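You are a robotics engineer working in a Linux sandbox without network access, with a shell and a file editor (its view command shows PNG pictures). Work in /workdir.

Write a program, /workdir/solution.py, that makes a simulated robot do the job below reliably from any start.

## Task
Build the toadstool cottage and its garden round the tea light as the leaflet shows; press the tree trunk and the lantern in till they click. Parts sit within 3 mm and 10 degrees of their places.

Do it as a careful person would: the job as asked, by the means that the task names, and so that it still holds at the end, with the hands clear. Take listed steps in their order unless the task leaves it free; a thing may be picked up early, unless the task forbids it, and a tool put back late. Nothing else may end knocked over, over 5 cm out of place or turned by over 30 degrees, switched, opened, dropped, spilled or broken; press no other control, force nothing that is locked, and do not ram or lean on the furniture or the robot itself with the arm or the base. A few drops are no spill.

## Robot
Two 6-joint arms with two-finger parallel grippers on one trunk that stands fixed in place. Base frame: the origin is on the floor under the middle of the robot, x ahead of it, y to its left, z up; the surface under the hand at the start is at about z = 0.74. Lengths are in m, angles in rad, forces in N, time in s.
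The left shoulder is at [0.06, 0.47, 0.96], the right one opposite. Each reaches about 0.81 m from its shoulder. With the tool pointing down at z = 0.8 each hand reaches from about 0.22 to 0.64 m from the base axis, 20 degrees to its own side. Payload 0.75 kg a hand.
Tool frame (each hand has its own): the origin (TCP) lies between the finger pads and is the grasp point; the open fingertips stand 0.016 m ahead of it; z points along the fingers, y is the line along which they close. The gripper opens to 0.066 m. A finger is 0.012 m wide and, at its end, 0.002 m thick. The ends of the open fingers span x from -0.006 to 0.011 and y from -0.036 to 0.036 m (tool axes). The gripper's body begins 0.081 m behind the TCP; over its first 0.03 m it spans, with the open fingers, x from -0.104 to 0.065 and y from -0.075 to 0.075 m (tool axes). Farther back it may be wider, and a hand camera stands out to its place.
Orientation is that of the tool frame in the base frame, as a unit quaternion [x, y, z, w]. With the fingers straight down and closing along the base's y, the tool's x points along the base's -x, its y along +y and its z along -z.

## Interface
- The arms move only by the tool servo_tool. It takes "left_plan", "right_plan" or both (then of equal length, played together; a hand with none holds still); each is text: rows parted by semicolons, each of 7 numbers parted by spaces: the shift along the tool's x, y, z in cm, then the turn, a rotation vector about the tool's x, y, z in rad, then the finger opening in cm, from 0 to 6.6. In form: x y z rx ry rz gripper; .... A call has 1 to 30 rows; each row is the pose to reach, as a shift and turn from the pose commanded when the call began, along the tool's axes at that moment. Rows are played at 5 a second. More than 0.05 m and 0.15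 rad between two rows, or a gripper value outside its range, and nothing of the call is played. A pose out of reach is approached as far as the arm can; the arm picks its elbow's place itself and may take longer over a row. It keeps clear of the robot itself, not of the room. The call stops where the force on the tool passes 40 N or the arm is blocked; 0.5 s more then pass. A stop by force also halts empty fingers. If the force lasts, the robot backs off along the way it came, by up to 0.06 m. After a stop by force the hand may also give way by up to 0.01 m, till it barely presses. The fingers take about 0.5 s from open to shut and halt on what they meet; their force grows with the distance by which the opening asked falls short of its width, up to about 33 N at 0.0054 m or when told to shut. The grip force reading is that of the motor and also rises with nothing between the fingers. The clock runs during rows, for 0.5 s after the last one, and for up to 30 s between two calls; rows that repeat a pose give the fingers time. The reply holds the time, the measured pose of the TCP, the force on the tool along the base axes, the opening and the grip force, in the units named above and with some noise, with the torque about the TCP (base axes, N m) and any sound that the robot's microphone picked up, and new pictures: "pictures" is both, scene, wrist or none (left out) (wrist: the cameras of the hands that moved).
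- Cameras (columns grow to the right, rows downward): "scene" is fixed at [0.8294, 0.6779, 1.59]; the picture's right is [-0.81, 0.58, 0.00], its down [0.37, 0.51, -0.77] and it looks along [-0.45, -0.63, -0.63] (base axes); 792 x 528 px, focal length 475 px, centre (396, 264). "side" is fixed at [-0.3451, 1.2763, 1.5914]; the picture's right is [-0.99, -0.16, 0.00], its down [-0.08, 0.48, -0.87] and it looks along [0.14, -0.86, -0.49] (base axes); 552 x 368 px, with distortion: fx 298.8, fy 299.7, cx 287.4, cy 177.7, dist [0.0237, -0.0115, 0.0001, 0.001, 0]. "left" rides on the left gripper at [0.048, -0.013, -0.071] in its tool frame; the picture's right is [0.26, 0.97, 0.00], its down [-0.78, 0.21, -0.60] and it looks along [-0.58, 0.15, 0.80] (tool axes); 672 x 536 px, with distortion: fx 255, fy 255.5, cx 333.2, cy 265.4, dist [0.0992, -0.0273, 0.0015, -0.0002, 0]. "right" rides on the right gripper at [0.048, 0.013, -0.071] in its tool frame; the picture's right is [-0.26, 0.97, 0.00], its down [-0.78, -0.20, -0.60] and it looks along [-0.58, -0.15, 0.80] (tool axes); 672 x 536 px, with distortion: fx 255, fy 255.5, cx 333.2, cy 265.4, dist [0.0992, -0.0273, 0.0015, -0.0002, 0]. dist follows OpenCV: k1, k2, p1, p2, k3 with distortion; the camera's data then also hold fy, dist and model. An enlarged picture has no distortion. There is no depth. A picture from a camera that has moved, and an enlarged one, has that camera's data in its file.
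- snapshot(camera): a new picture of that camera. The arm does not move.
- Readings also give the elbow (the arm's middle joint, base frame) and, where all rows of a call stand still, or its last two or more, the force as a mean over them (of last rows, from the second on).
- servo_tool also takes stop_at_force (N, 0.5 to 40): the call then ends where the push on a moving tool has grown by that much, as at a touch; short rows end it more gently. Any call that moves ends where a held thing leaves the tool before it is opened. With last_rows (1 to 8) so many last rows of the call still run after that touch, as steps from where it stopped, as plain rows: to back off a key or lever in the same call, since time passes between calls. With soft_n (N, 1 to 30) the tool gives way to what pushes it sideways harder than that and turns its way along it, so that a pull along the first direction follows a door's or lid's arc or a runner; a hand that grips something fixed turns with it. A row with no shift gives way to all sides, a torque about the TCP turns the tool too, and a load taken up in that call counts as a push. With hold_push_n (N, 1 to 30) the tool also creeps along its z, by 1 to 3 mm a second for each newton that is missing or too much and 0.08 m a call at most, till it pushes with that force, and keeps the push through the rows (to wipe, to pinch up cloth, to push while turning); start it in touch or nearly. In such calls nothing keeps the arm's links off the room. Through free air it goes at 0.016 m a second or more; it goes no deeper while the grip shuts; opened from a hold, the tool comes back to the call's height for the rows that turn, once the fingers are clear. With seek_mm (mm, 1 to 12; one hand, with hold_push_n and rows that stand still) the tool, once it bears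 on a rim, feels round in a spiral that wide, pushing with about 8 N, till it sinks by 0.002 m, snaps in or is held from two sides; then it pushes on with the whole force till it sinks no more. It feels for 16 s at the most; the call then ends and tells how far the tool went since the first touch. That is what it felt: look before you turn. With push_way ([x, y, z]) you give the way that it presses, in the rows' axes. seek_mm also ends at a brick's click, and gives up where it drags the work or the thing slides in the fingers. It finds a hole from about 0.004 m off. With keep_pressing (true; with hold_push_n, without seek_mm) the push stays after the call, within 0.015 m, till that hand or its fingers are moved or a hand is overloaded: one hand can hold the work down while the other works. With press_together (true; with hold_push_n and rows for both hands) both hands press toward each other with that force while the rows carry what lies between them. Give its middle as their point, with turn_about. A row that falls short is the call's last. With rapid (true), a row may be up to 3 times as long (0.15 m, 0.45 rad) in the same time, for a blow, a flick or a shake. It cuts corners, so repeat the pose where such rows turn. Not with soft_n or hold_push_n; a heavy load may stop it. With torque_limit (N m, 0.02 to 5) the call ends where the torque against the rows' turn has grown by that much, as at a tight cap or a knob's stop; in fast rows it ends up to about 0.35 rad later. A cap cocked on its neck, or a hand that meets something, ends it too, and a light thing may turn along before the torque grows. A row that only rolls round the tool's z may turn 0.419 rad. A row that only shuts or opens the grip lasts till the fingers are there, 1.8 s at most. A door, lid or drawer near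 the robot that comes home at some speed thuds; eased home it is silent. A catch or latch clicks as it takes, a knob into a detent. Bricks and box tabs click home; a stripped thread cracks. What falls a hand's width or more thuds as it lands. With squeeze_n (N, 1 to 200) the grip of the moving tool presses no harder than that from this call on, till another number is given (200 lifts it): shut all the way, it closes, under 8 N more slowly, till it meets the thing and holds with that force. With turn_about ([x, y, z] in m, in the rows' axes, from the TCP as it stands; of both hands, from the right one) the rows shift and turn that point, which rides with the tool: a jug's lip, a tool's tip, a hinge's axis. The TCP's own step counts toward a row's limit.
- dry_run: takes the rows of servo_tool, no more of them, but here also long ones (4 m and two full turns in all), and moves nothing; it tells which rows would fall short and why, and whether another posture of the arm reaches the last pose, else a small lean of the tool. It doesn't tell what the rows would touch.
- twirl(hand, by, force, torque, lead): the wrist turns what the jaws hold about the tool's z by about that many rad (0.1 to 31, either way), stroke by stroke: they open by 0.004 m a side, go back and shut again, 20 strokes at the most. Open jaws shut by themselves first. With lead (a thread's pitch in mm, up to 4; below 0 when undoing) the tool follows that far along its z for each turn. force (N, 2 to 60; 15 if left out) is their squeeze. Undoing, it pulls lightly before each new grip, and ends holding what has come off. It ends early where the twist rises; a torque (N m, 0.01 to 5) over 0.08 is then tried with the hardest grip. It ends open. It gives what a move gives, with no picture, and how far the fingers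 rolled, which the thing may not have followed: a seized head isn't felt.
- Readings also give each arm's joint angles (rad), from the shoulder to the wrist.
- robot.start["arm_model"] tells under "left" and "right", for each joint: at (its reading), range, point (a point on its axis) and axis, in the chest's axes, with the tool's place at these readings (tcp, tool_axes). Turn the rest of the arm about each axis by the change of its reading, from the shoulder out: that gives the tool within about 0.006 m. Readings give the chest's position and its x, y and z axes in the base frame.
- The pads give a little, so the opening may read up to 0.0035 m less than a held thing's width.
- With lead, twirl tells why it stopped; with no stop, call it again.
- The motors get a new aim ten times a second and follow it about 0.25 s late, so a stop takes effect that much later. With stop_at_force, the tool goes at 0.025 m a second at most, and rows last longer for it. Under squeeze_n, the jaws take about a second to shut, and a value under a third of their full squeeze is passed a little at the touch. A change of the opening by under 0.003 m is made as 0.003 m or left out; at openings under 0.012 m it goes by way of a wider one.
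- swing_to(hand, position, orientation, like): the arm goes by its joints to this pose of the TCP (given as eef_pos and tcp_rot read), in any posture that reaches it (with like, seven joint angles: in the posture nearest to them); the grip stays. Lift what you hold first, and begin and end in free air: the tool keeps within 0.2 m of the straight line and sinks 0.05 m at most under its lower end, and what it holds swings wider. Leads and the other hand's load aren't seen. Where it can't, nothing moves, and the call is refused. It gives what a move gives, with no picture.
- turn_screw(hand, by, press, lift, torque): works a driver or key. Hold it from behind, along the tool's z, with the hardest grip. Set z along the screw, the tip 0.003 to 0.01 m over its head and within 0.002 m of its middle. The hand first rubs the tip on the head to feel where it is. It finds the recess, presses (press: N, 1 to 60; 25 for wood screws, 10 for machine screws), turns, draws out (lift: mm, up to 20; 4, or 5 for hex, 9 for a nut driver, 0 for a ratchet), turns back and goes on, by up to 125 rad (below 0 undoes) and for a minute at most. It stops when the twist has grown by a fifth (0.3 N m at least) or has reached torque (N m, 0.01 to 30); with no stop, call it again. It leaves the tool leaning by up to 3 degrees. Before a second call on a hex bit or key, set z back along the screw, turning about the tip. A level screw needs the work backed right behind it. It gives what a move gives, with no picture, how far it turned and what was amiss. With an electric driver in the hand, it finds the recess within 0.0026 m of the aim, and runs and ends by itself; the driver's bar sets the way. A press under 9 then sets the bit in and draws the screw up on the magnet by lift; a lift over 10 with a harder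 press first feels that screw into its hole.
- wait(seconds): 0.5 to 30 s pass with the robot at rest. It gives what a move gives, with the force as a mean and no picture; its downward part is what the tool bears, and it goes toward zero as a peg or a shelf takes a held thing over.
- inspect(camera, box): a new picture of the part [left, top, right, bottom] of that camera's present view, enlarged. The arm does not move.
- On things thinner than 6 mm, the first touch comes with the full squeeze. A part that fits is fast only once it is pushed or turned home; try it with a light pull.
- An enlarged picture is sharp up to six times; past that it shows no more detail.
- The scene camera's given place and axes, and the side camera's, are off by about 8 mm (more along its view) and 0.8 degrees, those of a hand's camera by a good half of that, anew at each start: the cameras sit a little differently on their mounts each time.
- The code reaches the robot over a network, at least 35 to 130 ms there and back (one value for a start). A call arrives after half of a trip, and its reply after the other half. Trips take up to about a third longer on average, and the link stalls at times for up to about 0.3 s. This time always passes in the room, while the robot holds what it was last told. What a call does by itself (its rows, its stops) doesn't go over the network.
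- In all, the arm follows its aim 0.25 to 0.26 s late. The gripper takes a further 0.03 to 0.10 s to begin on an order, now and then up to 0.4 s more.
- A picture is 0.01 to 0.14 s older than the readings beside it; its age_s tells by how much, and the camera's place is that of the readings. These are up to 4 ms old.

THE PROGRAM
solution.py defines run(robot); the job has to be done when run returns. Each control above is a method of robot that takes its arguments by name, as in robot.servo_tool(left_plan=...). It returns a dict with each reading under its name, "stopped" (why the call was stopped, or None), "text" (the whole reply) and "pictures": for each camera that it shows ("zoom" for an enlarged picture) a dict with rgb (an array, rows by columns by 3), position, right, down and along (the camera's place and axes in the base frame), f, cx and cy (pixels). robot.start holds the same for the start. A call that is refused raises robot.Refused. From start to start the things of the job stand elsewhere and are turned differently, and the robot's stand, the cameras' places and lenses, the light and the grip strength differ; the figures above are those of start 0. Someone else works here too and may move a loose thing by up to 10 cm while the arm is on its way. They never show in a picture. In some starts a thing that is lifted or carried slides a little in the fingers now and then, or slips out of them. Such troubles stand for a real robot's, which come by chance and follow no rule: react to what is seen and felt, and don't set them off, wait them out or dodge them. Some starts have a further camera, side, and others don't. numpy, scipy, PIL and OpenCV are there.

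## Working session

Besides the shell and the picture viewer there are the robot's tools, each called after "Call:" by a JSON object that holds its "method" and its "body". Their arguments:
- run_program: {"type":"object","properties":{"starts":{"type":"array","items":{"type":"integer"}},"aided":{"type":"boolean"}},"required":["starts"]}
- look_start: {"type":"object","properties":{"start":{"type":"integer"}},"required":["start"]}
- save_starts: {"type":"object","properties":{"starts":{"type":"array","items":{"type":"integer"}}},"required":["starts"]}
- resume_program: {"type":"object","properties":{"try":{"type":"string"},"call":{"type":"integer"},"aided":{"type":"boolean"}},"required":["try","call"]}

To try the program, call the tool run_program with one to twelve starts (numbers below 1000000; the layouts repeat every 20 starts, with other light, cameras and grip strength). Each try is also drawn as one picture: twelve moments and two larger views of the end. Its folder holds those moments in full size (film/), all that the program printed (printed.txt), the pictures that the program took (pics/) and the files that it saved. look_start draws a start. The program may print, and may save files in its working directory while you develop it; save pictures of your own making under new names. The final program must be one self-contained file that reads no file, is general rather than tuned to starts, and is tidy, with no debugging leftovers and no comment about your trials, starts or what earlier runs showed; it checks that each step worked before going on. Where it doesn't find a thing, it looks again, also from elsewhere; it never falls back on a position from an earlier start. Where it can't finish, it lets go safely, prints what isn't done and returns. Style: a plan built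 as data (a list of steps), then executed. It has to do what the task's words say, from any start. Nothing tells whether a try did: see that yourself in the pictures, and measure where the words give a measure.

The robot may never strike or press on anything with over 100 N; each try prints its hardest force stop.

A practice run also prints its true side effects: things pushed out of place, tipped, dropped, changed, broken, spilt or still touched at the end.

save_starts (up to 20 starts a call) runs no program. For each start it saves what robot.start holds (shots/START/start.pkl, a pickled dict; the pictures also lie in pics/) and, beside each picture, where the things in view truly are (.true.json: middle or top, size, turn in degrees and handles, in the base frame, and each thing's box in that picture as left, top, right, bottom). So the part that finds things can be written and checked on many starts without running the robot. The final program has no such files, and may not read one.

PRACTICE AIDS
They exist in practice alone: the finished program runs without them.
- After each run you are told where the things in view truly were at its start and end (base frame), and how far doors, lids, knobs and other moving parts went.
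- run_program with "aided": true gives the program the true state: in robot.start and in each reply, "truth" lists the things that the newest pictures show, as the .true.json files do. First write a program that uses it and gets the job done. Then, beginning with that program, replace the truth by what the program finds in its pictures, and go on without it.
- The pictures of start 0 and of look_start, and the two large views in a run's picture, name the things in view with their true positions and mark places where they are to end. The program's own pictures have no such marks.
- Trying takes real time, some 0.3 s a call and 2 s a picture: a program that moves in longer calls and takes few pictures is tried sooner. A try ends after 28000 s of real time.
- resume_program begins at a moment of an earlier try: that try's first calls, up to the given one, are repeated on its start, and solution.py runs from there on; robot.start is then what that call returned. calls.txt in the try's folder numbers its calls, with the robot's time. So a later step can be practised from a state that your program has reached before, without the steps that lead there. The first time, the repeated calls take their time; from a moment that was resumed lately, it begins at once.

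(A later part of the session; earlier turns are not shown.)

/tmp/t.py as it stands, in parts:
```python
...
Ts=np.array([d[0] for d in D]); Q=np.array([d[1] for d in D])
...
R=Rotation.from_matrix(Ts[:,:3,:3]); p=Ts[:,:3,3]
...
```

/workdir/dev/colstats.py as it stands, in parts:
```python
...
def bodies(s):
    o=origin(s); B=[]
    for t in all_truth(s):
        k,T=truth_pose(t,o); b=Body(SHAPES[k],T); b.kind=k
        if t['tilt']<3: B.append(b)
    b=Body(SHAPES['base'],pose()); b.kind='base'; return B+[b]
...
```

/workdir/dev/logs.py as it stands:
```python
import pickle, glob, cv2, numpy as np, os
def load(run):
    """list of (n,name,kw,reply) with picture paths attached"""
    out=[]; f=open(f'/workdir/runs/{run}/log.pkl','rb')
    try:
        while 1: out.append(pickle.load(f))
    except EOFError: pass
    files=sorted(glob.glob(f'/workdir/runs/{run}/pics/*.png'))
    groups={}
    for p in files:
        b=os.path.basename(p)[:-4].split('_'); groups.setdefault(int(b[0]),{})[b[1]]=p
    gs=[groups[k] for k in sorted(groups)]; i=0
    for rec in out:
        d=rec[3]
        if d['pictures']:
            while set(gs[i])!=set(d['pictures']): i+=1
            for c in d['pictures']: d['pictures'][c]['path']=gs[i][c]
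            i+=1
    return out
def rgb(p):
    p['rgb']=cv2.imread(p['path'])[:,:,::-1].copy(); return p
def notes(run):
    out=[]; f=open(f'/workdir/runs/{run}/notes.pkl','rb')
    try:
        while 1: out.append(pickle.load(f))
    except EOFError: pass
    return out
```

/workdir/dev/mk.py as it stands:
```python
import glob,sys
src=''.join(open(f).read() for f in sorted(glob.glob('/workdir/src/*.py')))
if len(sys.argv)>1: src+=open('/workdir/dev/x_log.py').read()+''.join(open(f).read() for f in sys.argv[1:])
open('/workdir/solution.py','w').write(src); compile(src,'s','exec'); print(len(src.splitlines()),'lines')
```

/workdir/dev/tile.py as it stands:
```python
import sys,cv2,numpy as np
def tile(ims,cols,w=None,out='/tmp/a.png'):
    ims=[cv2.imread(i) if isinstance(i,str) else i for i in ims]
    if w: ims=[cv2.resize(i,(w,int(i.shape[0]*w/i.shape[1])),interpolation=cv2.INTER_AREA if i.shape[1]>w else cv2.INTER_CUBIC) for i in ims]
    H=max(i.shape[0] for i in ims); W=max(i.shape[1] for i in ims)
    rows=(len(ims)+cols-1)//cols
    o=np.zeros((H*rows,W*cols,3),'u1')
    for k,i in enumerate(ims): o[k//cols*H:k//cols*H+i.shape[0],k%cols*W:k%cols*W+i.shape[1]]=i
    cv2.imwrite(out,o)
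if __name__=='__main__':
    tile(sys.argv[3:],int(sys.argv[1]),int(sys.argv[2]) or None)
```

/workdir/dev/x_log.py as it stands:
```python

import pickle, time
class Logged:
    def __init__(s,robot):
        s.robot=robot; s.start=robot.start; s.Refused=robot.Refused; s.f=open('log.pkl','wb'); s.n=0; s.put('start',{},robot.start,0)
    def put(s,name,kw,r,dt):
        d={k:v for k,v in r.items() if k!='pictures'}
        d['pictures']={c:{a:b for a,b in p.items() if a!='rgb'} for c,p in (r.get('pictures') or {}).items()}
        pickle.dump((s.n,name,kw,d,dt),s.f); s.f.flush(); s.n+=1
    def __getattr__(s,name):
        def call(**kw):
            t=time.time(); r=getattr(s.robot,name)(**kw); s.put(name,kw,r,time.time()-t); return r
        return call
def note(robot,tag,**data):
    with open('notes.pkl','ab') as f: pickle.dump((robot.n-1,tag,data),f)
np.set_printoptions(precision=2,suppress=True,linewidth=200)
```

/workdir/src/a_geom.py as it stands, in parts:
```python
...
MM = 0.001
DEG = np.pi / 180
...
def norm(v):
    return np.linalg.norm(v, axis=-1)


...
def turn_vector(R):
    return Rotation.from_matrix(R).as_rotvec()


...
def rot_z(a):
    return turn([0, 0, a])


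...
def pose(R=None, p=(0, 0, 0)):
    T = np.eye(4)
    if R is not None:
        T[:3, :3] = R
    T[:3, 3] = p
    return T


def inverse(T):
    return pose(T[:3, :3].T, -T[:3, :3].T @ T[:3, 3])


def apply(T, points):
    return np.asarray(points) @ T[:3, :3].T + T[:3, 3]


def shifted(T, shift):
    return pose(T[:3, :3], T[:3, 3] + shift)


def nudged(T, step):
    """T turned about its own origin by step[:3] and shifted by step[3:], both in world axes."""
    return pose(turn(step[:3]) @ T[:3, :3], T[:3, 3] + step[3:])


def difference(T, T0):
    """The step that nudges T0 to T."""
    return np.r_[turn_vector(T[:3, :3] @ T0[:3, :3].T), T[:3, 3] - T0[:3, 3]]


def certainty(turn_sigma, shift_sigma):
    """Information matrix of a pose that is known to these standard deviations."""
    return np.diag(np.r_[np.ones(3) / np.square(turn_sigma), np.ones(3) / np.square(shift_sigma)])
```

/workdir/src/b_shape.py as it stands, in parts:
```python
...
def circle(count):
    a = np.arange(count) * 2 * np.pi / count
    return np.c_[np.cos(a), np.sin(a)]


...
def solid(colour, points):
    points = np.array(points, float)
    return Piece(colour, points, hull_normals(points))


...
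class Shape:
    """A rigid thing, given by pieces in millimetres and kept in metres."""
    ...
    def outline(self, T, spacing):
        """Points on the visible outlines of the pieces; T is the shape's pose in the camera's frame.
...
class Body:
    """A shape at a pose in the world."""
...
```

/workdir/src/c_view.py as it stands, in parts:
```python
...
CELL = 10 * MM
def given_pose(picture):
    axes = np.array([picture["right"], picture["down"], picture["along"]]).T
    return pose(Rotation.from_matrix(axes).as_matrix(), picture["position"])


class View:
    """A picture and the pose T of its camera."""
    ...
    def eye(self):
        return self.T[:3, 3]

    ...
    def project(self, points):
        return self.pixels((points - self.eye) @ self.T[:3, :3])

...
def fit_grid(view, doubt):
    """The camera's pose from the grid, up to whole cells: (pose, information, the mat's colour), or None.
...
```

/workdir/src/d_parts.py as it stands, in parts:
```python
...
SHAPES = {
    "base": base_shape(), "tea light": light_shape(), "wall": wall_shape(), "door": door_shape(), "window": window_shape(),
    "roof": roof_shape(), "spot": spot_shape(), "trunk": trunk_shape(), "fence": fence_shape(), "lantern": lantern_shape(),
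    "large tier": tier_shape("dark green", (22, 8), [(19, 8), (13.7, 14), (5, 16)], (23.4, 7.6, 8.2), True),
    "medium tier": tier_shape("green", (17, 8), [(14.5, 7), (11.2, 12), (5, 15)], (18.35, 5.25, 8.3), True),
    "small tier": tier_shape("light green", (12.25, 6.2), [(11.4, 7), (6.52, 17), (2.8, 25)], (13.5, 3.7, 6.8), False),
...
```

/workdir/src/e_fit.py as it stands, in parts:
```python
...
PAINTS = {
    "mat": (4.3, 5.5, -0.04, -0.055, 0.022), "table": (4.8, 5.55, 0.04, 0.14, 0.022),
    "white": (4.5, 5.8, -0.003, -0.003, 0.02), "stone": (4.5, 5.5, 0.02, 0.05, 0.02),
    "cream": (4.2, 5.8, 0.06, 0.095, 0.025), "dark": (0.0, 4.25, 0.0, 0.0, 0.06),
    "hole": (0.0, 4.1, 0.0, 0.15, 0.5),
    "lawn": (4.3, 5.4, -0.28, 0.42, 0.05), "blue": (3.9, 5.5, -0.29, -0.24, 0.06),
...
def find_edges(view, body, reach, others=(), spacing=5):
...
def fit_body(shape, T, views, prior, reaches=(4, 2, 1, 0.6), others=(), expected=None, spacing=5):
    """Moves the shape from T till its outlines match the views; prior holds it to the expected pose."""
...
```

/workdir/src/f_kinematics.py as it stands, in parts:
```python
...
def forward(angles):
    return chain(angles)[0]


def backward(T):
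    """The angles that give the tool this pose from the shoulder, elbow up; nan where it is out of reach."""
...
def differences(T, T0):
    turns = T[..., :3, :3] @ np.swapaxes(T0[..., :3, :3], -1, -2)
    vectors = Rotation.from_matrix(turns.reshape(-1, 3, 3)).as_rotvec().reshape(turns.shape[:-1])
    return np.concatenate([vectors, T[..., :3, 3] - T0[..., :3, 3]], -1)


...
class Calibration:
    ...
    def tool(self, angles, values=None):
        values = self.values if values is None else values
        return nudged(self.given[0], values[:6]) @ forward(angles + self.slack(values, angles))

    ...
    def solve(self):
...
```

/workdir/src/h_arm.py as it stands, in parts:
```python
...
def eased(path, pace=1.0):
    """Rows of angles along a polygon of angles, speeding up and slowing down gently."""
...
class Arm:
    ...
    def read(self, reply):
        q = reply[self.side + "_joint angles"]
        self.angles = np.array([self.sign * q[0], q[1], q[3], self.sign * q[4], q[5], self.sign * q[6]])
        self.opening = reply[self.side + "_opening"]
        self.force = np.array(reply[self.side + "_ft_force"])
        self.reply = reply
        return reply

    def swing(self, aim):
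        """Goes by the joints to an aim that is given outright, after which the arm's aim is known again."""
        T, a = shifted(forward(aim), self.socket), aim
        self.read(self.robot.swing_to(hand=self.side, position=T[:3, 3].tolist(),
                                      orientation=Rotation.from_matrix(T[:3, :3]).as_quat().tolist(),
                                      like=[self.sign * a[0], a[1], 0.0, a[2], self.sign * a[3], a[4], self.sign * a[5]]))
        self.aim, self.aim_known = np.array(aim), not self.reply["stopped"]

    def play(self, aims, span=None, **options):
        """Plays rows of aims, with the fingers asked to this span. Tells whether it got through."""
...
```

```bash
cd /workdir/dev && cat >> /tmp/t.py <<'E'
A=backward(np.array([shifted(T,-sock) for T in Ts])); C=np.c_[A[:,:3],Q[:,3:]]; F=forward(C)
print('---')
for k in range(1,len(F)):
    w=differences(F[k],F[k-1])[:3]*1e3
    if norm(w)>5.5 and k!=93: print(k,'world',w.round(0),'tool',(F[k][:3,:3].T@w).round(0),'norm %.0f'%norm(w),'rotvec',(turn_vector(F[k][:3,:3])-turn_vector(F[k-1][:3,:3]))*1e3,'cmd',turn_vector(Ts[k][:3,:3]).round(4).tolist())
E
python /tmp/t.py | sed -n '/---/,$p'
```

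```text
---
10 world [ 3.  2. -6.] tool [ 1. -0.  6.] norm 6 rotvec [7.9  2.45 1.3 ] cmd [-0.7529, 2.269, 0.2757]
24 world [10. -4.  6.] tool [ -8. -10.  -1.] norm 13 rotvec [-2.15 -9.2  12.36] cmd [-0.7533, 2.2699, 0.2833]
38 world [-7.  7. -1.] tool [ 2. 10. -0.] norm 10 rotvec [-1.95  8.96 -5.29] cmd [-0.7598, 2.2762, 0.2816]
55 world [-3.  6.  1.] tool [-1.  6. -1.] norm 7 rotvec [-3.31  5.82 -0.59] cmd [-0.7653, 2.2906, 0.2754]
63 world [-6. -1. -1.] tool [ 5.  3. -3.] norm 6 rotvec [-2.29  1.33 -7.94] cmd [-0.7681, 2.2979, 0.2722]
67 world [8. 8. 1.] tool [-9.  2.  7.] norm 12 rotvec [ 3.02  5.17 13.34] cmd [-0.7634, 2.3017, 0.2767]
72 world [ 4.  4. -2.] tool [-3.  1.  5.] norm 6 rotvec [4.8  2.95 5.32] cmd [-0.7549, 2.3066, 0.285]
74 world [  4.   2. -10.] tool [ 3. -1. 11.] norm 11 rotvec [13.93  3.95  1.15] cmd [-0.7515, 2.3085, 0.2883]
82 world [-6.  9.  1.] tool [-1. 10. -1.] norm 11 rotvec [-4.6   9.6  -2.02] cmd [-0.7463, 2.3198, 0.2906]
89 world [-12.   6.   1.] tool [ 4. 12. -5.] norm 14 rotvec [ -6.97   9.55 -11.09] cmd [-0.7491, 2.3326, 0.283]
102 world [ 5. -3. -8.] tool [-1. -4.  9.] norm 10 rotvec [13.32 -0.06  4.08] cmd [-0.8136, 2.8267, -0.1268]
106 world [-1.  3. -7.] tool [1. 4. 7.] norm 8 rotvec [ 9.48  6.05 -1.77] cmd [-0.8022, 2.8297, -0.1256]
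140 world [-3.  6. -1.] tool [-1.  6.  1.] norm 6 rotvec [-0.34  6.24 -1.74] cmd [-0.8207, 2.8383, -0.134]
163 world [ 4.  2. -8.] tool [-3.  1.  8.] norm 9 rotvec [11.02  4.36  4.66] cmd [-0.8231, 2.859, -0.1302]
176 world [-6.  9.  0.] tool [ 0. 10. -1.] norm 10 rotvec [-3.59  8.95 -4.91] cmd [-0.8194, 2.8768, -0.1172]
```

```bash
cd /workdir/dev && cat > /tmp/t2.py <<'E'
exec(open('/tmp/t.py').read().split('def ev')[0])
import itertools
DOWN=np.diag([-1.,1,-1])
for nm,sl in(('A',slice(0,93)),('B',slice(93,None))):
    T0=Ts[sl]; q=Q[sl]; R=Rotation.from_matrix(T0[:,:3,:3]); res=[]
    def ev(Rm):
        T=T0.copy(); T[:,:3,:3]=Rm; T[:,:3,3]-=sock; e=q-backward(T); return e.std(0)*1e3
    print(nm,'none',ev(R.as_matrix()))
    reps={'rotvec':(R.as_rotvec(),lambda x:Rotation.from_rotvec(x).as_matrix()),
          'quat':(R.as_quat(),lambda x:Rotation.from_quat(x).as_matrix()),
          'tool':((R[0].inv()*R).as_rotvec(),lambda x:(R[0]*Rotation.from_rotvec(x)).as_matrix()),
          'world':((R*R[0].inv()).as_rotvec(),lambda x:(Rotation.from_rotvec(x)*R[0]).as_matrix()),
          'downrv':((R*Rotation.from_matrix(DOWN)).as_rotvec(),lambda x:Rotation.from_rotvec(x).as_matrix()@DOWN)}
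    for seq in('xyz','XYZ','ZYZ','zxy','yxz','xzy','yzx'): reps[seq]=(R.as_euler(seq),lambda x,seq=seq:Rotation.from_euler(seq,x).as_matrix())
    for k,(x,back) in reps.items():
        for st in ((0.004,0.005,0.01) if k=='quat' else (0.5*DEG,0.01,1/128,0.0122)):
            ph=np.zeros(x.shape[1]); f=lambda ph:ev(back(np.round(x/st+ph)*st-ph*st))
            for it in range(2):
                for c in range(len(ph)):
                    ph[c]=min(np.arange(10)/10,key=lambda v:f(np.r_[ph[:c],v,ph[c+1:]])[3:].sum())
            res.append((f(ph)[3:].sum(),k,st,ph,f(ph)))
    for r in sorted(res,key=lambda r:r[0])[:5]: print('  ',r)
E
python /tmp/t2.py
```

```text
A none [1.04 1.89 2.92 6.11 3.89 7.13]
   (np.float64(16.89024419196604), 'yxz', 0.0078125, array([0.8, 0.3, 0.4]), array([1.23, 1.78, 2.49, 6.15, 3.72, 7.02]))
   (np.float64(17.569827284164063), 'ZYZ', 0.0078125, array([0.6, 0.8, 0.3]), array([1.32, 1.75, 2.52, 6.74, 3.69, 7.13]))
   (np.float64(17.883247102612643), 'ZYZ', 0.008726646259971648, array([0.9, 0.8, 0.7]), array([1.29, 1.86, 3.21, 6.25, 4.57, 7.07]))
   (np.float64(18.402700643833192), 'yzx', 0.0078125, array([0.9, 0.4, 0. ]), array([1.27, 2.07, 3.4 , 5.81, 5.3 , 7.29]))
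   (np.float64(18.50221676937603), 'tool', 0.0078125, array([0.8, 0.6, 0.7]), array([1.1 , 1.81, 2.48, 7.36, 3.75, 7.39]))
B none [2.3  5.15 3.52 4.05 4.54 3.53]
   (np.float64(10.875050562572513), 'ZYZ', 0.008726646259971648, array([0.5, 0.2, 0. ]), array([2.03, 4.5 , 4.41, 3.36, 4.3 , 3.22]))
   (np.float64(10.906556364902649), 'ZYZ', 0.01, array([0.8, 0.9, 0.1]), array([1.99, 4.28, 4.42, 3.38, 3.95, 3.58]))
   (np.float64(10.911624215480188), 'ZYZ', 0.0078125, array([0.2, 0. , 0.2]), array([2.15, 4.69, 4.05, 3.71, 4.17, 3.03]))
   (np.float64(11.299951913246021), 'tool', 0.0078125, array([0.5, 0.8, 0. ]), array([1.89, 4.92, 4.28, 3.24, 4.85, 3.2 ]))
   (np.float64(11.44226723796833), 'xzy', 0.008726646259971648, array([0.7, 0.9, 0.2]), array([2.09, 4.8 , 4.13, 3.87, 4.39, 3.18]))
```

```bash
cd /workdir && cat > /tmp/exp.py <<'E'
def run(robot):
    robot=Logged(robot); arm=Arm(robot,'right'); arm.swing(arm.angles+[0,-0.01,0,0,0,0]); rng=np.random.default_rng(0)
    for name,a0 in (('A',[0.7,0.6,1.5,-0.17,0.38,0.18]),('B',[0.5,0.45,1.6,0.5,0.9,0.18])):
        a=np.array(a0); arm.play([*eased([arm.aim,a]),a,a]); T0=forward(a); Rw=rot_z(a[0]); last=[None]
        def go(ps,tag):
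            arm.play([backward(shifted(T0,Rw@p*MM)) for p in ps],pictures='wrist'); pic=arm.reply['pictures']['right']
            v=View(pic,shifted(given_pose(pic),[0,0,-0.749])); r=fit_grid(v,(0.06,0.01)); tool=r[0]@inverse(arm.calibration.mount)
            p=tool[:3,3]-(T0[:3,3]+Rw@ps[-1]*MM); last[0]=p if last[0] is None else last[0]; d=p-last[0]; d[:2]=(d[:2]+0.005)%0.01-0.005
            note(robot,'t',name=name,mode=tag,cmd=ps[-1],err=d@Rw*1e3,q=(arm.angles-arm.aim)*1e3,rot=turn_vector(T0[:3,:3].T@tool[:3,:3])*1e3)
        for back,tag in(([0,6,22],'up'),([6,6,22],'out'),([-6,6,22],'in')):
            for k in range(9):
                p=rng.uniform(-1,1,3); b=p+back; go([b,b,b]+list(np.linspace(b,p,7)[1:])+[p,p],tag)
        for d,tag in(([0,-0.3,0],'tan'),([0.3,0,0],'rad'),([0,0,-0.7],'down')):
            for k in range(12): p=p+d; go([p,p],tag)
E
python dev/mk.py /tmp/common.py /tmp/exp.py
```

```text
968 lines
```

Call:
{"method": "run_program", "body": {"starts": [0]}}

```text
start 0: the program ran to its end; ended at 261 s after 129 calls; force stops 0; side effects: none; picture: runs/011_start0/film.png
truly, at the start (base frame, m): electric tea light middle [0.431, 0.011, 0.764], turned -13.0 degrees; cottage wall middle [0.322, 0.289, 0.774], turned 92.0 degrees; brown door panel middle [0.347, 0.223, 0.767], turned 145.0 degrees; blue window panel middle [0.615, 0.068, 0.759], turned 107.0 degrees; blue window panel middle [0.557, -0.28, 0.759], turned -125.0 degrees; red toadstool roof middle [0.463, -0.211, 0.774], turned -133.0 degrees; white roof spot middle [0.558, 0.359, 0.75], turned 164.0 degrees; white roof spot middle [0.422, 0.208, 0.759], turned -104.0 degrees; white roof spot middle [0.44, -0.054, 0.759], turned 47.0 degrees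; white roof spot middle [0.507, 0.152, 0.759], turned 63.0 degrees; large tree tier middle [0.419, 0.327, 0.757], turned -116.0 degrees; medium tree tier middle [0.654, -0.129, 0.748], turned 79.0 degrees; small tree tier middle [0.5, 0.255, 0.761], turned -90.0 degrees; white fence middle [0.595, -0.165, 0.771], turned -90.0 degrees; white fence middle [0.595, -0.24, 0.771], turned -90.0 degrees; tree trunk middle [0.595, -0.3, 0.788], turned -90.0 degrees
truly, at the end (base frame, m): electric tea light middle [0.431, 0.011, 0.764], turned -13.0 degrees; cottage wall middle [0.322, 0.289, 0.774], turned 92.0 degrees; brown door panel middle [0.347, 0.223, 0.767], turned 145.0 degrees; blue window panel middle [0.615, 0.068, 0.759], turned 107.0 degrees; blue window panel middle [0.557, -0.28, 0.759], turned -125.0 degrees; red toadstool roof middle [0.463, -0.211, 0.774], turned -133.0 degrees; white roof spot middle [0.558, 0.359, 0.75], turned 164.0 degrees; white roof spot middle [0.422, 0.208, 0.759], turned -104.0 degrees; white roof spot middle [0.44, -0.054, 0.759], turned 47.0 degrees; white roof spot middle [0.507, 0.152, 0.759], turned 63.0 degrees; large tree tier middle [0.419, 0.327, 0.757], turned -116.0 degrees; medium tree tier middle [0.654, -0.129, 0.748], turned 79.0 degrees; small tree tier middle [0.5, 0.255, 0.761], turned -90.0 degrees; white fence middle [0.595, -0.165, 0.771], turned -90.0 degrees; white fence middle [0.595, -0.24, 0.771], turned -90.0 degrees; tree trunk middle [0.595, -0.3, 0.788], turned -90.0 degrees
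```

```bash
cd /workdir/dev && cat > /tmp/t.py <<'E'
import sys; sys.path.insert(0,'/workdir/dev')
from lib import *
np.set_printoptions(precision=1)
N=logs.notes(sys.argv[1])
for name in 'AB':
    for mode in dict.fromkeys(d['mode'] for n,t,d in N):
        D=[d for n,t,d in N if d['name']==name and d['mode']==mode]
        if not D: continue
        E=np.array([d['err'] for d in D]); q=np.array([d['q'] for d in D]); r=np.array([d['rot'] for d in D])
        print(name,mode,'mean',E.mean(0),'sd',np.round(E.std(0),2).tolist(),'q',q.mean(0),q.std(0),'rot sd',r.std(0))
        if mode in('tan','rad','down','up'): print(E.T)
E
python /tmp/t.py 011_start0
```

```text
A up mean [ 0.4 -0.2  1.1] sd [0.32, 0.42, 0.48] q [ 2.9  6.7  1.5 -1.4  8.7  4.8] [0.8 1.2 2.3 1.3 1.6 1.3] rot sd [0.6 0.5 0.7]
[[ 0.   0.3  0.9  0.2  0.2  0.7  0.4  0.2  1. ]
 [ 0.  -0.7 -0.5 -0.  -0.2  0.4 -0.2  0.3 -0.9]
 [ 0.   1.2  1.1  0.9  1.1  1.4  1.5  1.8  1.3]]
A out mean [ 0.5  0.  -0.7] sd [0.69, 0.41, 1.53] q [ 3.2 11.  -1.1  0.2 10.4  1.6] [0.6 2.3 3.3 1.6 2.3 1.8] rot sd [0.2 2.  1.4]
A in mean [-2.9 -0.3 -2.9] sd [0.48, 0.38, 0.7] q [ 2.6  7.  11.4 -3.4  9.   4.9] [0.9 2.  2.7 1.7 1.5 1.8] rot sd [0.3 1.6 0.5]
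A tan mean [-1.8  0.  -3.2] sd [0.29, 0.31, 0.16] q [ 3.4 10.4  6.7 -4.2  9.3  7.1] [0.8 1.  0.9 0.9 1.1 1.1] rot sd [0.2 1.1 0.4]
[[-2.5 -2.2 -2.  -1.8 -1.7 -1.6 -1.6 -1.6 -1.6 -1.6 -1.5 -1.5]
 [ 0.2  0.5 -0.   0.2 -0.5 -0.2  0.   0.3 -0.4 -0.2  0.1  0.4]
 [-3.2 -3.1 -3.1 -3.  -2.9 -3.  -3.1 -3.2 -3.3 -3.4 -3.4 -3.5]]
A rad mean [-2.5 -0.7 -2.8] sd [0.34, 0.07, 0.68] q [ 2.7  6.7 13.  -3.2  4.2  6.2] [0.  2.1 2.6 0.6 2.2 0.5] rot sd [0.1 1.8 0.3]
[[-1.9 -2.1 -2.2 -2.4 -2.6 -2.8 -3.1 -2.2 -2.3 -2.5 -2.7 -2.9]
 [-0.5 -0.6 -0.6 -0.6 -0.7 -0.7 -0.7 -0.7 -0.7 -0.7 -0.7 -0.7]
 [-3.5 -3.5 -3.4 -3.4 -3.4 -3.3 -3.3 -2.  -2.  -2.  -2.1 -2.1]]
A down mean [-1.7 -0.9 -0.8] sd [0.49, 0.08, 1.18] q [ 1.5  5.2  9.2 -0.   7.6  2.2] [1.  1.6 2.6 2.2 1.8 2.4] rot sd [0.3 1.7 0.2]
[[-3.  -2.1 -2.  -1.8 -1.8 -1.8 -1.5 -1.1 -1.2 -1.3 -1.4 -1.4]
 [-0.8 -0.8 -0.8 -0.9 -0.9 -0.9 -0.9 -0.9 -1.  -1.  -1.  -1.1]
 [-2.9 -2.7 -2.2 -1.5 -0.9 -0.4 -0.3  0.5  0.4  0.8 -0.8 -0.3]]
B up mean [-0.  -0.2  0.1] sd [0.33, 0.26, 0.46] q [ 1.6  3.   2.  -6.5  6.3  3.4] [0.9 1.7 2.  3.8 1.4 4. ] rot sd [2.3 0.9 0.5]
[[ 0.   0.5 -0.1 -0.5  0.1  0.5 -0.3 -0.  -0.4]
 [ 0.   0.1 -0.6 -0.5 -0.4 -0.4  0.1 -0.1 -0.3]
 [ 0.   0.5  0.3 -0.5  0.5 -0.9  0.3 -0.1  0.5]]
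B out mean [ 0.2 -0.1 -0.9] sd [0.3, 0.49, 1.01] q [ 0.8  5.7  1.8 -4.   6.4  1.4] [1.3 1.8 1.3 0.6 1.1 1.3] rot sd [0.7 1.2 0.8]
B in mean [-2.2 -0.3 -2.3] sd [0.94, 0.45, 1.24] q [ 0.2  3.2 10.2 -4.1  5.3  0.1] [1.4 1.2 3.1 0.6 1.1 1.7] rot sd [1.6 2.8 1.3]
B tan mean [-1.2  0.1 -2.6] sd [0.09, 0.59, 0.38] q [ 1.2  5.4  8.5 -3.7  3.6  1.4] [1.5 1.  0.  0.7 1.3 1.7] rot sd [0.2 0.3 0.8]
[[-1.4 -1.3 -1.3 -1.3 -1.2 -1.1 -1.2 -1.2 -1.1 -1.1 -1.1 -1.1]
 [-0.4 -0.7 -0.5 -0.2 -0.5 -0.3  0.   0.3  0.6  0.9  1.1  0.7]
 [-2.  -2.1 -2.2 -2.3 -2.4 -2.5 -2.6 -2.8 -2.9 -3.  -3.1 -3.2]]
B rad mean [-2.  -0.5 -3.5] sd [0.32, 0.02, 0.2] q [ 0.5  4.1 13.8 -1.6 -0.7 -1.7] [0.  1.  1.9 0.8 1.3 1.3] rot sd [0.5 0.3 0.2]
[[-1.3 -1.6 -1.8 -2.  -2.2 -2.4 -1.8 -2.  -2.2 -2.4 -2.3 -2.1]
 [-0.5 -0.5 -0.5 -0.5 -0.5 -0.5 -0.5 -0.5 -0.5 -0.5 -0.5 -0.5]
 [-3.3 -3.4 -3.4 -3.4 -3.4 -3.4 -3.4 -3.3 -3.9 -3.9 -3.7 -3.6]]
B down mean [-1.3 -0.7 -2.7] sd [0.57, 0.07, 0.45] q [-0.4  5.9  7.5 -3.4  5.7  0.9] [1.  1.3 3.  1.1 1.9 1.7] rot sd [0.5 0.7 0.5]
[[-2.  -2.  -1.8 -1.7 -1.6 -1.4 -1.2 -1.1 -1.  -0.7 -0.6 -0.1]
 [-0.6 -0.6 -0.6 -0.6 -0.7 -0.7 -0.7 -0.7 -0.7 -0.8 -0.8 -0.8]
 [-3.3 -3.6 -2.9 -2.2 -2.8 -2.9 -2.9 -2.3 -2.5 -2.4 -2.6 -1.9]]
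```

```bash
cd /workdir/dev && cat > fingers.py <<'E'
from lib import *
N=logs.notes('009_start0'); L=logs.load('009_start0')
OWN=[];OTH=[]
for n,t,d in N:
    if t in('own','other'):
        z=View(logs.rgb(dict(L[n][3]['pictures']['zoom'])),inverse(d['tool'])@d['T']); w=View(logs.rgb(dict(list(L[n-1][3]['pictures'].values())[0])),z.T) if L[n-1][3]['pictures'] else None
        z.balance=d['balance']; z.opening=d['opening']; z.side=d['side']; z.raw=w
        (OWN if t=='own' else OTH).append(z)
def bright(v): return cv2.LUT(v.rgb[:,:,::-1].copy(),((np.arange(256)/255)**0.55*255).astype('u1'))
E
cat > /tmp/t.py <<'E'
import sys; sys.path.insert(0,'/workdir/dev')
from fingers import *
ims=[]
for v in OTH+OWN[1:3]:
    im=bright(v); h=v.opening/2
    for s in(-1,1):
        for x in(-.006,.006):
            P=v.project(np.array([[x,s*h,0.016],[x,s*h,0],[x,s*h,-0.02],[x,s*h,-0.04]]))
            for p in P: cv2.circle(im,tuple(np.int32(p)),3,(0,0,255) if x<0 else (0,255,0),-1)
    ims.append(im); print(v.opening,v.eye)
tile(ims,4,420)
E
python /tmp/t.py
```

```text
0.04 [-0.22 -0.12 -0.05]
0.04 [-0.14 -0.2  -0.11]
0.04 [-0.19  0.17 -0.06]
0.04 [-0.23  0.07 -0.11]
0.04 [ 0.03 -0.25 -0.05]
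0.04 [ 0.13 -0.2  -0.11]
0.04 [ 0.13  0.21 -0.06]
0.04 [ 0.03  0.24 -0.11]
0.0 [-0.07  0.24 -0.06]
0.0 [-0.17  0.18 -0.11]
0.04 [ 0.04 -0.01 -0.07]
0.0199 [ 0.04 -0.01 -0.07]
```

View /tmp/a.png

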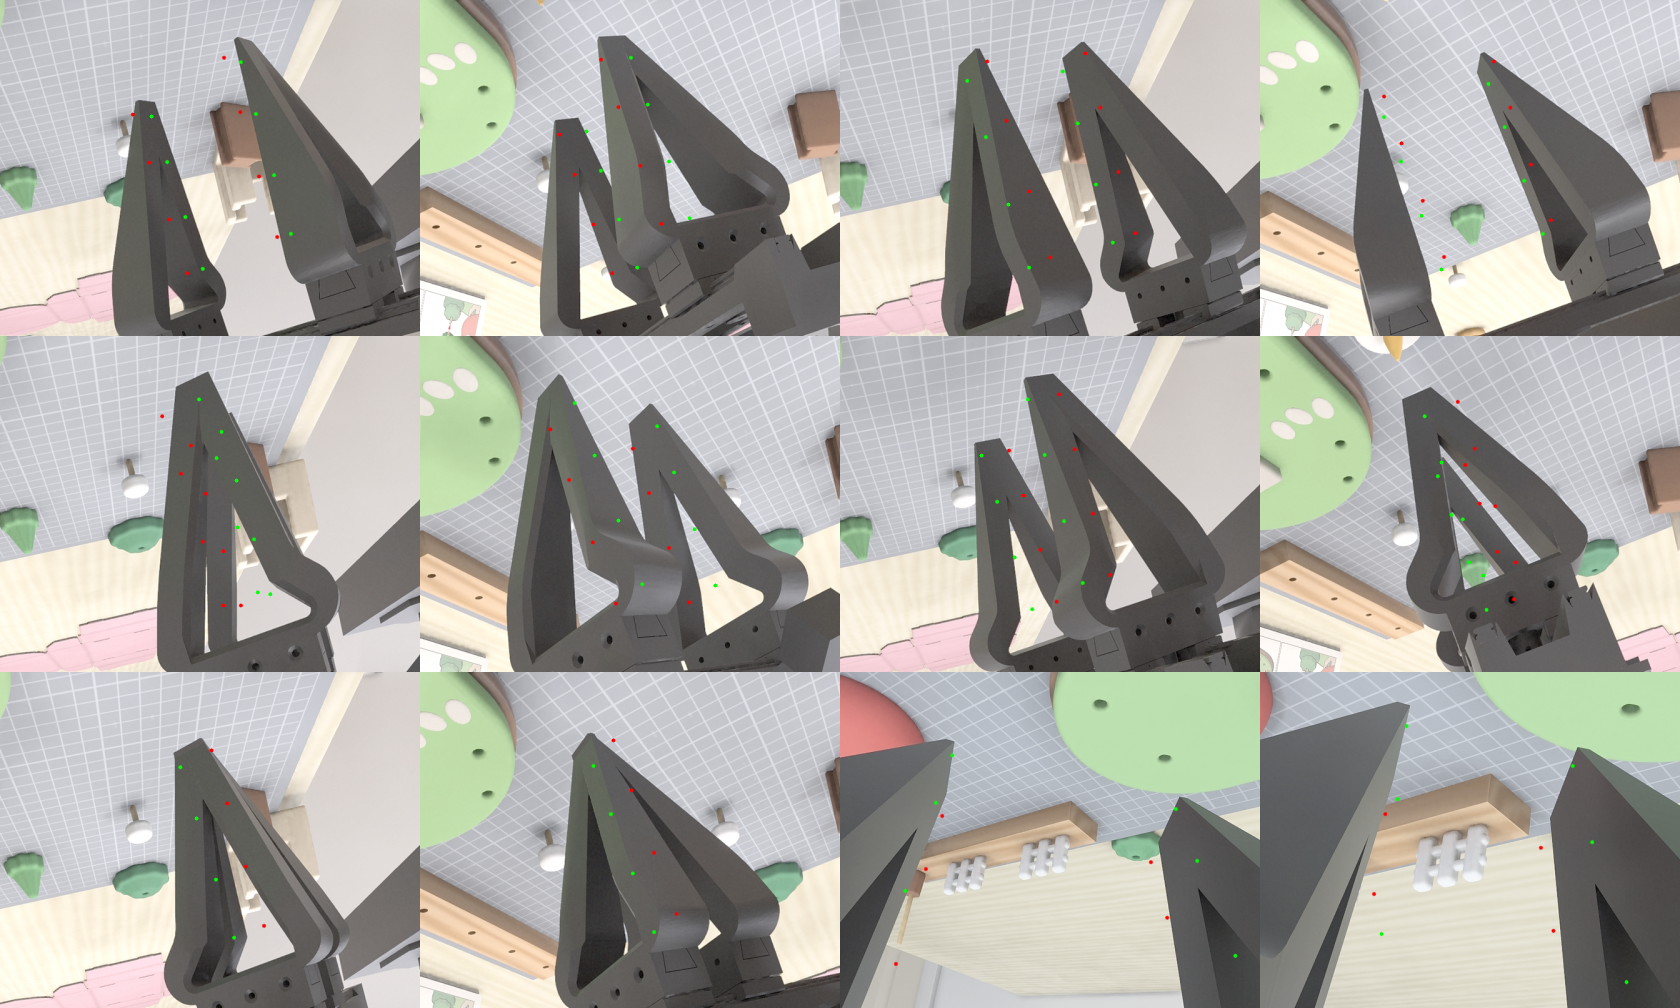

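```bash
cd /workdir/dev && cat >> fingers.py <<'E'
SV={s:[] for s in('left','right')}
for n,t,d in N:
    if t=='survey' and d['placed']: v=View(logs.rgb(dict(L[n][3]['pictures'][d['side']])),d['T']); v.balance=OWN[0 if d['side']=='left' else -1].balance; SV[d['side']].append(v)
BASE={}
for s in SV:
    f=fit_body(SHAPES['base'],pose(p=[0.525,0,0]),SV[s],certainty([0.001,0.001,0.1],[0.02,0.02,0.001]),(14,8,4,2,1)); BASE[s]=f.T[:3,3]
sh=np.round((BASE['left']-BASE['right'])/CELL)*CELL
OTH=[]
for n,t,d in N:
    if t=='other':
        z=View(logs.rgb(dict(L[n][3]['pictures']['zoom'])),inverse(d['tool'])@shifted(d['T'],sh)); z.balance=d['balance']; z.opening=d['opening']; OTH.append(z)
E
cat > /tmp/t.py <<'E'
import sys; sys.path.insert(0,'/workdir/dev')
from fingers import *
print({k:v*1e3 for k,v in BASE.items()},sh)
xs,ys,zs=np.arange(-40,40,0.5),np.arange(-4,36,0.5),np.arange(-75,22,0.5)
G=np.stack(np.meshgrid(xs,ys,zs,indexing='ij'),-1)*MM; cnt=np.zeros(G.shape[:3])
for v in OTH+OWN[:4]:
    m=(cv2.GaussianBlur(v.rgb,(0,0),0.7).max(2)>105).astype('f4')
    for s in(1,-1):
        uv=v.project((G+[0,v.opening/2,0])*[1,s,1]).astype('f4').reshape(len(xs),-1,2)
        cnt+=cv2.remap(m,uv,None,cv2.INTER_LINEAR,borderValue=0).reshape(cnt.shape)
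V=cnt<1.5
for z in (17,16,15,14,12,10,8,5,0,-5,-10,-15,-20,-25,-30,-35,-40,-45,-50,-55,-60,-70):
    k=np.argmin(abs(zs-z)); i,j=np.nonzero(V[:,:,k])
    if len(i): print(z,'x',xs[i].min(),xs[i].max(),'y',ys[j].min(),ys[j].max(),'x at outer',xs[i[j>=j.max()-1]].min(),xs[i[j>=j.max()-1]].max())
ims=[cv2.resize((255-np.minimum(a,25)*10).astype('u1').T,None,fx=3,fy=3,interpolation=0) for a in(V.sum(1),V.sum(0))]
tile([cv2.cvtColor(i,cv2.COLOR_GRAY2BGR) for i in ims],2)
E
python /tmp/t.py
```

```text
{'left': array([530.23,   9.72,  -0.11]), 'right': array([529.63,  -0.21,   0.52])} [ 0.    0.01 -0.  ]
16 x -1.5 8.0 y 0.5 1.5 x at outer -1.0 8.0
15 x -2.0 8.5 y 0.0 3.0 x at outer -0.5 7.0
14 x -2.0 8.5 y 0.0 4.0 x at outer -0.5 4.5
12 x -3.0 9.0 y 0.0 5.5 x at outer -0.5 2.5
10 x -4.0 9.5 y 0.0 6.5 x at outer -1.5 2.5
8 x -4.5 10.0 y -0.5 7.5 x at outer -2.0 2.5
5 x -6.0 11.0 y -0.5 9.0 x at outer -3.0 2.5
0 x -9.0 12.5 y -0.5 12.0 x at outer -3.5 0.0
-5 x -11.0 14.0 y 0.0 14.5 x at outer -5.0 -0.5
-10 x -13.5 14.5 y 0.5 17.0 x at outer -6.5 -5.0
-15 x -14.5 17.0 y 1.0 19.0 x at outer -9.0 2.0
-20 x -16.5 16.5 y 1.5 21.5 x at outer -10.5 -9.0
-25 x -18.5 18.0 y 2.0 23.5 x at outer -13.0 -11.0
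-30 x -22.5 19.0 y 2.0 26.0 x at outer -14.0 -12.5
-35 x -25.0 21.0 y 2.0 27.0 x at outer -16.5 -16.0
-40 x -27.0 25.0 y 2.5 28.0 x at outer -18.5 15.5
-45 x -28.5 27.5 y 3.0 28.5 x at outer -19.5 -19.0
-50 x -31.0 27.5 y 4.0 28.0 x at outer -23.0 23.5
-55 x -35.0 39.5 y -1.0 35.5 x at outer -2.5 13.5
-60 x -28.5 39.5 y -1.0 35.5 x at outer -11.5 39.5
-70 x -29.5 24.0 y -4.0 35.5 x at outer -10.0 24.0
```

```bash
cd /workdir/dev && cat > dims2.py <<'E'
from lib import *
def fitdims(make,theta,groups,prior,reaches=(4,2.5,1.5,1,0.7,0.5,0.5,0.5),fixed=(),sigma=1.5,others=lambda v:(),view_sigma=0.15e-3):
    """groups: list of [views,T]; make(view,**dims) gives the pieces"""
    names=list(theta); th=np.array([theta[n] for n in names],float); th0=th.copy(); free=[i for i,n in enumerate(names) if n not in fixed]; nf=len(free)
    T0=[g[1].copy() for g in groups]; nv=sum(len(g[0]) for g in groups); dv=np.zeros((nv,3))
    for it,rc in enumerate(reaches):
        n=nf+6*len(groups)+3*nv; H=np.zeros((n,n)); b=np.zeros(n); stats=[]; iv=0; bodies=[]; cache={}
        for gi,(views,T) in enumerate(groups):
            for v in views:
                key=getattr(v,'opening',0)
                if key not in cache:
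                    S=Shape(make(v,**dict(zip(names,th)))); cache[key]=S,[(np.vstack([p.points for p in make(v,**dict(zip(names,th+0.01*np.eye(len(th))[i])))])*MM-S.points)/0.01 for i in free]
                S,dS=cache[key]; body=Body(S,shifted(T,dv[iv])); bodies.append((v,body)); e=find_edges(v,body,rc*MM,others(v)); iv+=1
                if e is None: continue
                P,Nn,own,bes,(f,s,sh)=S.outline(inverse(v.T)@body.T,5/v.focal[0]); idx=norm(e.points[:,None]-apply(body.T,P)).argmin(1); f,s,sh,Nn=f[idx],s[idx],sh[idx],Nn[idx]
                J=np.zeros((len(idx),n))
                for k,d in enumerate(dS): J[:,k]=((d[f]*(1-sh)[:,None]+d[s]*sh[:,None])*Nn).sum(1)
                o=nf+6*gi; J[:,o:o+3]=np.cross(e.points-body.T[:3,3],e.outward); J[:,o+3:o+6]=e.outward; o=nf+6*len(groups)+3*(iv-1); J[:,o:o+3]=e.outward
                w=e.quality/(1+(e.offset/(rc*0.7e-3))**2)**2/(0.3e-3)**2; H+=J.T@(J*w[:,None]); b+=J.T@(w*e.offset); stats.append(e.offset[e.quality>0.3])
        pw=1/sigma**2 if it>0 else 1e4; H[range(nf),range(nf)]+=pw; b[:nf]+=pw*(th0-th)[free]*(it>0)
        for gi in range(len(groups)): o=nf+6*gi; H[o:o+6,o:o+6]+=prior; b[o:o+6]+=prior@difference(T0[gi],groups[gi][1])
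        o=nf+6*len(groups); H[o:,o:]+=np.eye(3*nv)/view_sigma**2; b[o:]-=dv.ravel()/view_sigma**2
        dx=np.linalg.solve(H,b); th[free]+=dx[:nf]; dv+=dx[o:].reshape(-1,3)
        for gi in range(len(groups)): groups[gi][1]=nudged(groups[gi][1],dx[nf+6*gi:][:6])
    r=np.concatenate(stats); print('dims',{n:round(float(t),2) for n,t in zip(names,th)},'mad %.3f'%(1.48e3*np.median(abs(r))),'view shifts %.2f'%(abs(dv).max()*1e3))
    for g,T in zip(groups,T0): print('   pose change',difference(g[1],T)*np.r_[[57.3]*3,[1e3]*3])
    return bodies
E
cat > /tmp/t.py <<'E'
import sys; sys.path.insert(0,'/workdir/dev')
from fingers import *
from dims2 import fitdims
import lib
lib.PAINTS['dark']=(0,4.6,0,0,0.08)
def make(v,a0,b0,t0,i0,za,zb,a1,b1,ao,bo,t1,i1):
    pts=[(x,y,z) for x,z in((a0,za),(b0,zb)) for y in(i0,t0)]+[(a1,i1,-30),(b1,i1,-30),(ao,t1,-30),(bo,t1,-30)]
    out=[]
    for s in(1,-1): out.append(solid('dark',(np.array(pts)+[0,v.opening/MM/2,0])*[1,s,1]))
    return out
th=dict(a0=-1.5,b0=8,t0=1.5,i0=0,za=16,zb=16,a1=-21,b1=17,ao=-21,bo=17,t1=20,i1=2)
G=[[OTH+OWN[:4],pose()],[OWN[4:],pose()]]
B=fitdims(make,th,G,certainty([0.0005,0.0005,0.03],[0.1e-3,0.3e-3,0.2e-3]),sigma=3,view_sigma=0.25e-3)
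ims=[]
for v,b in B[:10:2]+B[9:]:
    im=bright(v); e=find_edges(v,b,1e-3)
    for p,s in zip(v.project(e.points),e.support): cv2.circle(im,tuple(np.int32(p)),2,(0,255,0) if s>0.4 else (0,0,255),-1)
    ims.append(im)
tile(ims[:12],4,420)
E
python /tmp/t.py
```

```text
dims {'a0': -1.7, 'b0': 8.24, 't0': 1.46, 'i0': -0.09, 'za': 16.41, 'zb': 16.51, 'a1': -18.65, 'b1': 16.97, 'ao': -19.29, 'bo': 17.47, 't1': 22.23, 'i1': 4.65} mad 0.039 view shifts 1.16
   pose change [ 0.02 -0.   -0.06  0.04 -0.11 -0.09]
   pose change [-0.01  0.    0.37 -0.04 -0.03 -0.23]
```

View /tmp/a.png

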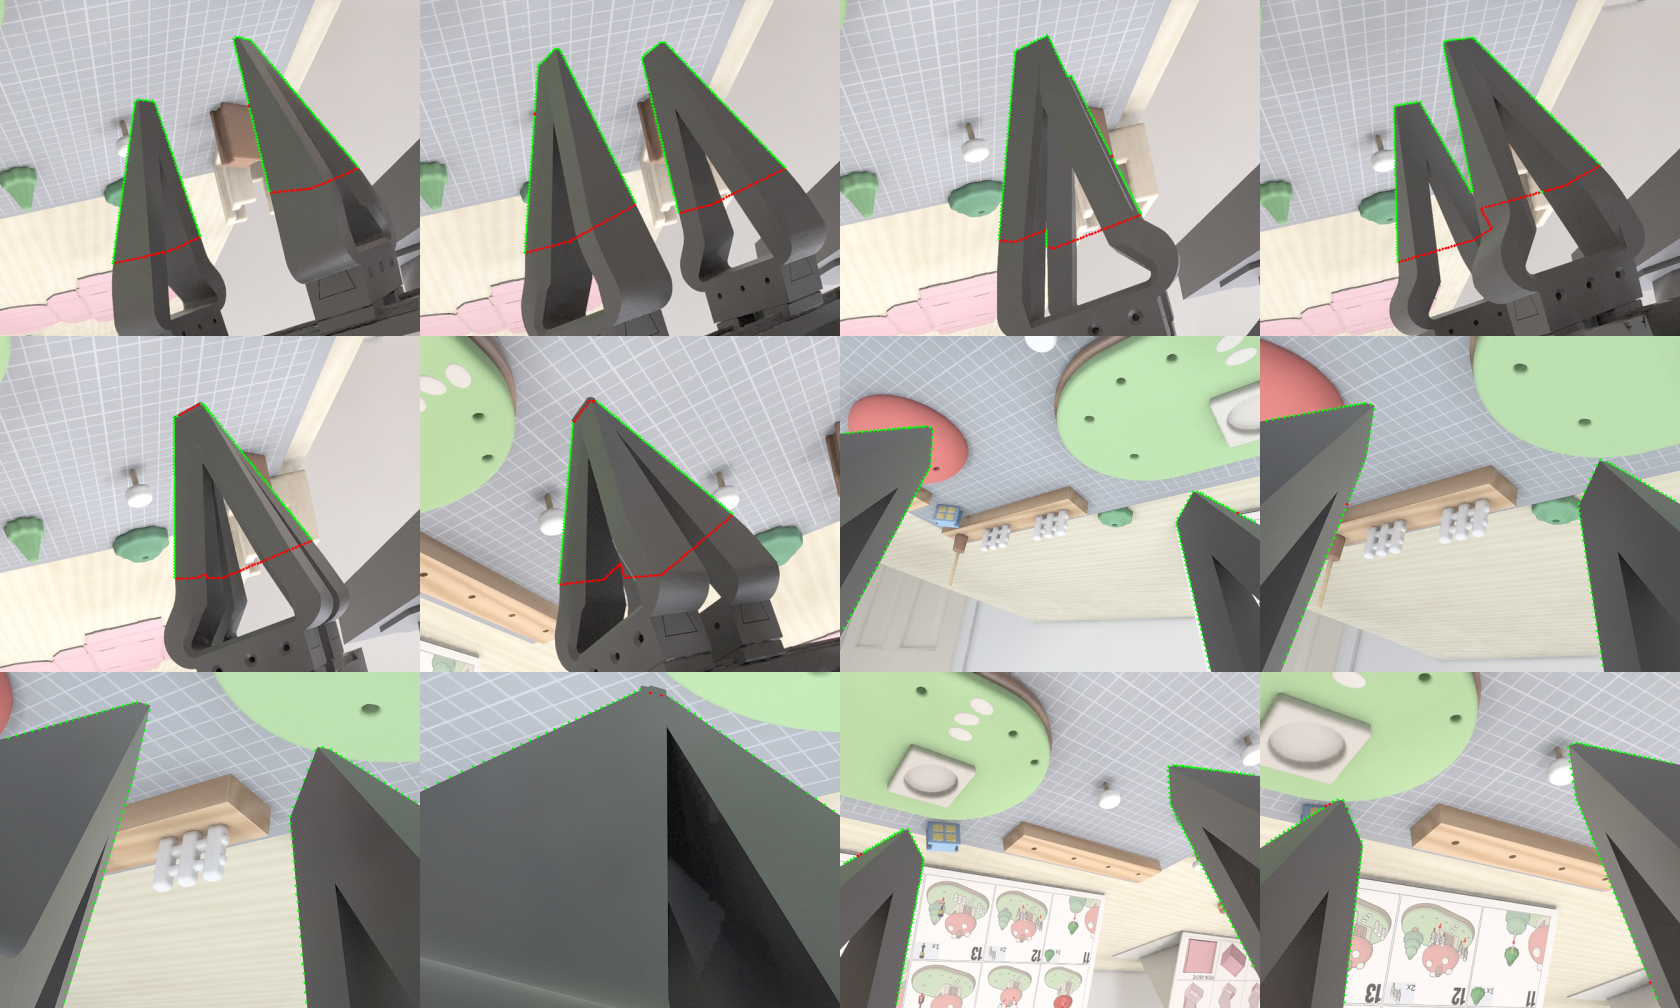

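```bash
cd /workdir/dev && cat > /tmp/t.py <<'E'
import sys; sys.path.insert(0,'/workdir/dev')
from fingers import *
from dims2 import fitdims
import lib
lib.PAINTS['dark']=(0,4.6,0,0,0.08)
def make(v,a0,b0,t0,i0,za,zb,a1,b1,ao,bo,t1,i1,dz,dx,dy,dz2):
    pts=[(x,y,z) for x,z in((a0,za),(b0,zb)) for y in(i0,t0)]+[(a1,i1,-30),(b1,i1,-30),(ao,t1,-30),(bo,t1,-30)]
    out=[]; k=1-v.opening/0.066
    for s in(1,-1): out.append(solid('dark',(np.array(pts)+[dx*k,v.opening/MM/2+dy*k,dz*k+dz2*4*k*(1-k)])*[1,s,1]))
    return out
th=dict(a0=-1.7,b0=8.2,t0=1.5,i0=0,za=16,zb=16,a1=-18.6,b1=17,ao=-19,bo=17,t1=22,i1=4.6,dz=1,dx=0,dy=0,dz2=0)
G=[[OTH+OWN[:4],pose()],[OWN[4:],pose()]]
B=fitdims(make,th,G,certainty([0.0005,0.0005,0.03],[0.1e-3,0.3e-3,0.2e-3]),sigma=3,view_sigma=0.05e-3)
for v,b in B: print(v.opening,b.T[:3,3]*1e3,end=' ')
E
python /tmp/t.py
```

```text
dims {'a0': -1.77, 'b0': 8.32, 't0': 1.38, 'i0': -0.03, 'za': 16.2, 'zb': 16.42, 'a1': -18.53, 'b1': 16.95, 'ao': -19.32, 'bo': 17.63, 't1': 22.01, 'i1': 4.67, 'dz': -1.36, 'dx': 0.03, 'dy': -0.05, 'dz2': 0.7} mad 0.079 view shifts 0.31
   pose change [ 0.03 -0.   -0.05  0.03 -0.04  0.19]
   pose change [-0.01  0.    0.39 -0.03  0.02 -0.11]
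0.04 [-0.1   0.11  0.31] 0.04 [-0.28  0.11  0.31] 0.04 [ 0.1  -0.02  0.11] 0.04 [0.07 0.05 0.16] 0.04 [ 0.07 -0.04  0.21] 0.04 [ 0.06 -0.08  0.29] 0.04 [ 0.13 -0.14  0.12] 0.04 [ 0.26 -0.12  0.11] 0.0 [-0.06 -0.03  0.31] 0.0 [ 0.09 -0.07  0.11] 0.0661 [-0.   -0.08  0.23] 0.04 [-0.01 -0.08  0.21] 0.0199 [ 0.08 -0.13  0.24] 0.0 [ 0.02 -0.06  0.21] 0.0661 [-0.04  0.   -0.09] 0.04 [-0.05  0.   -0.11] 0.0199 [ 0.03  0.05 -0.06] 0.0 [-0.07  0.02 -0.11] 
```

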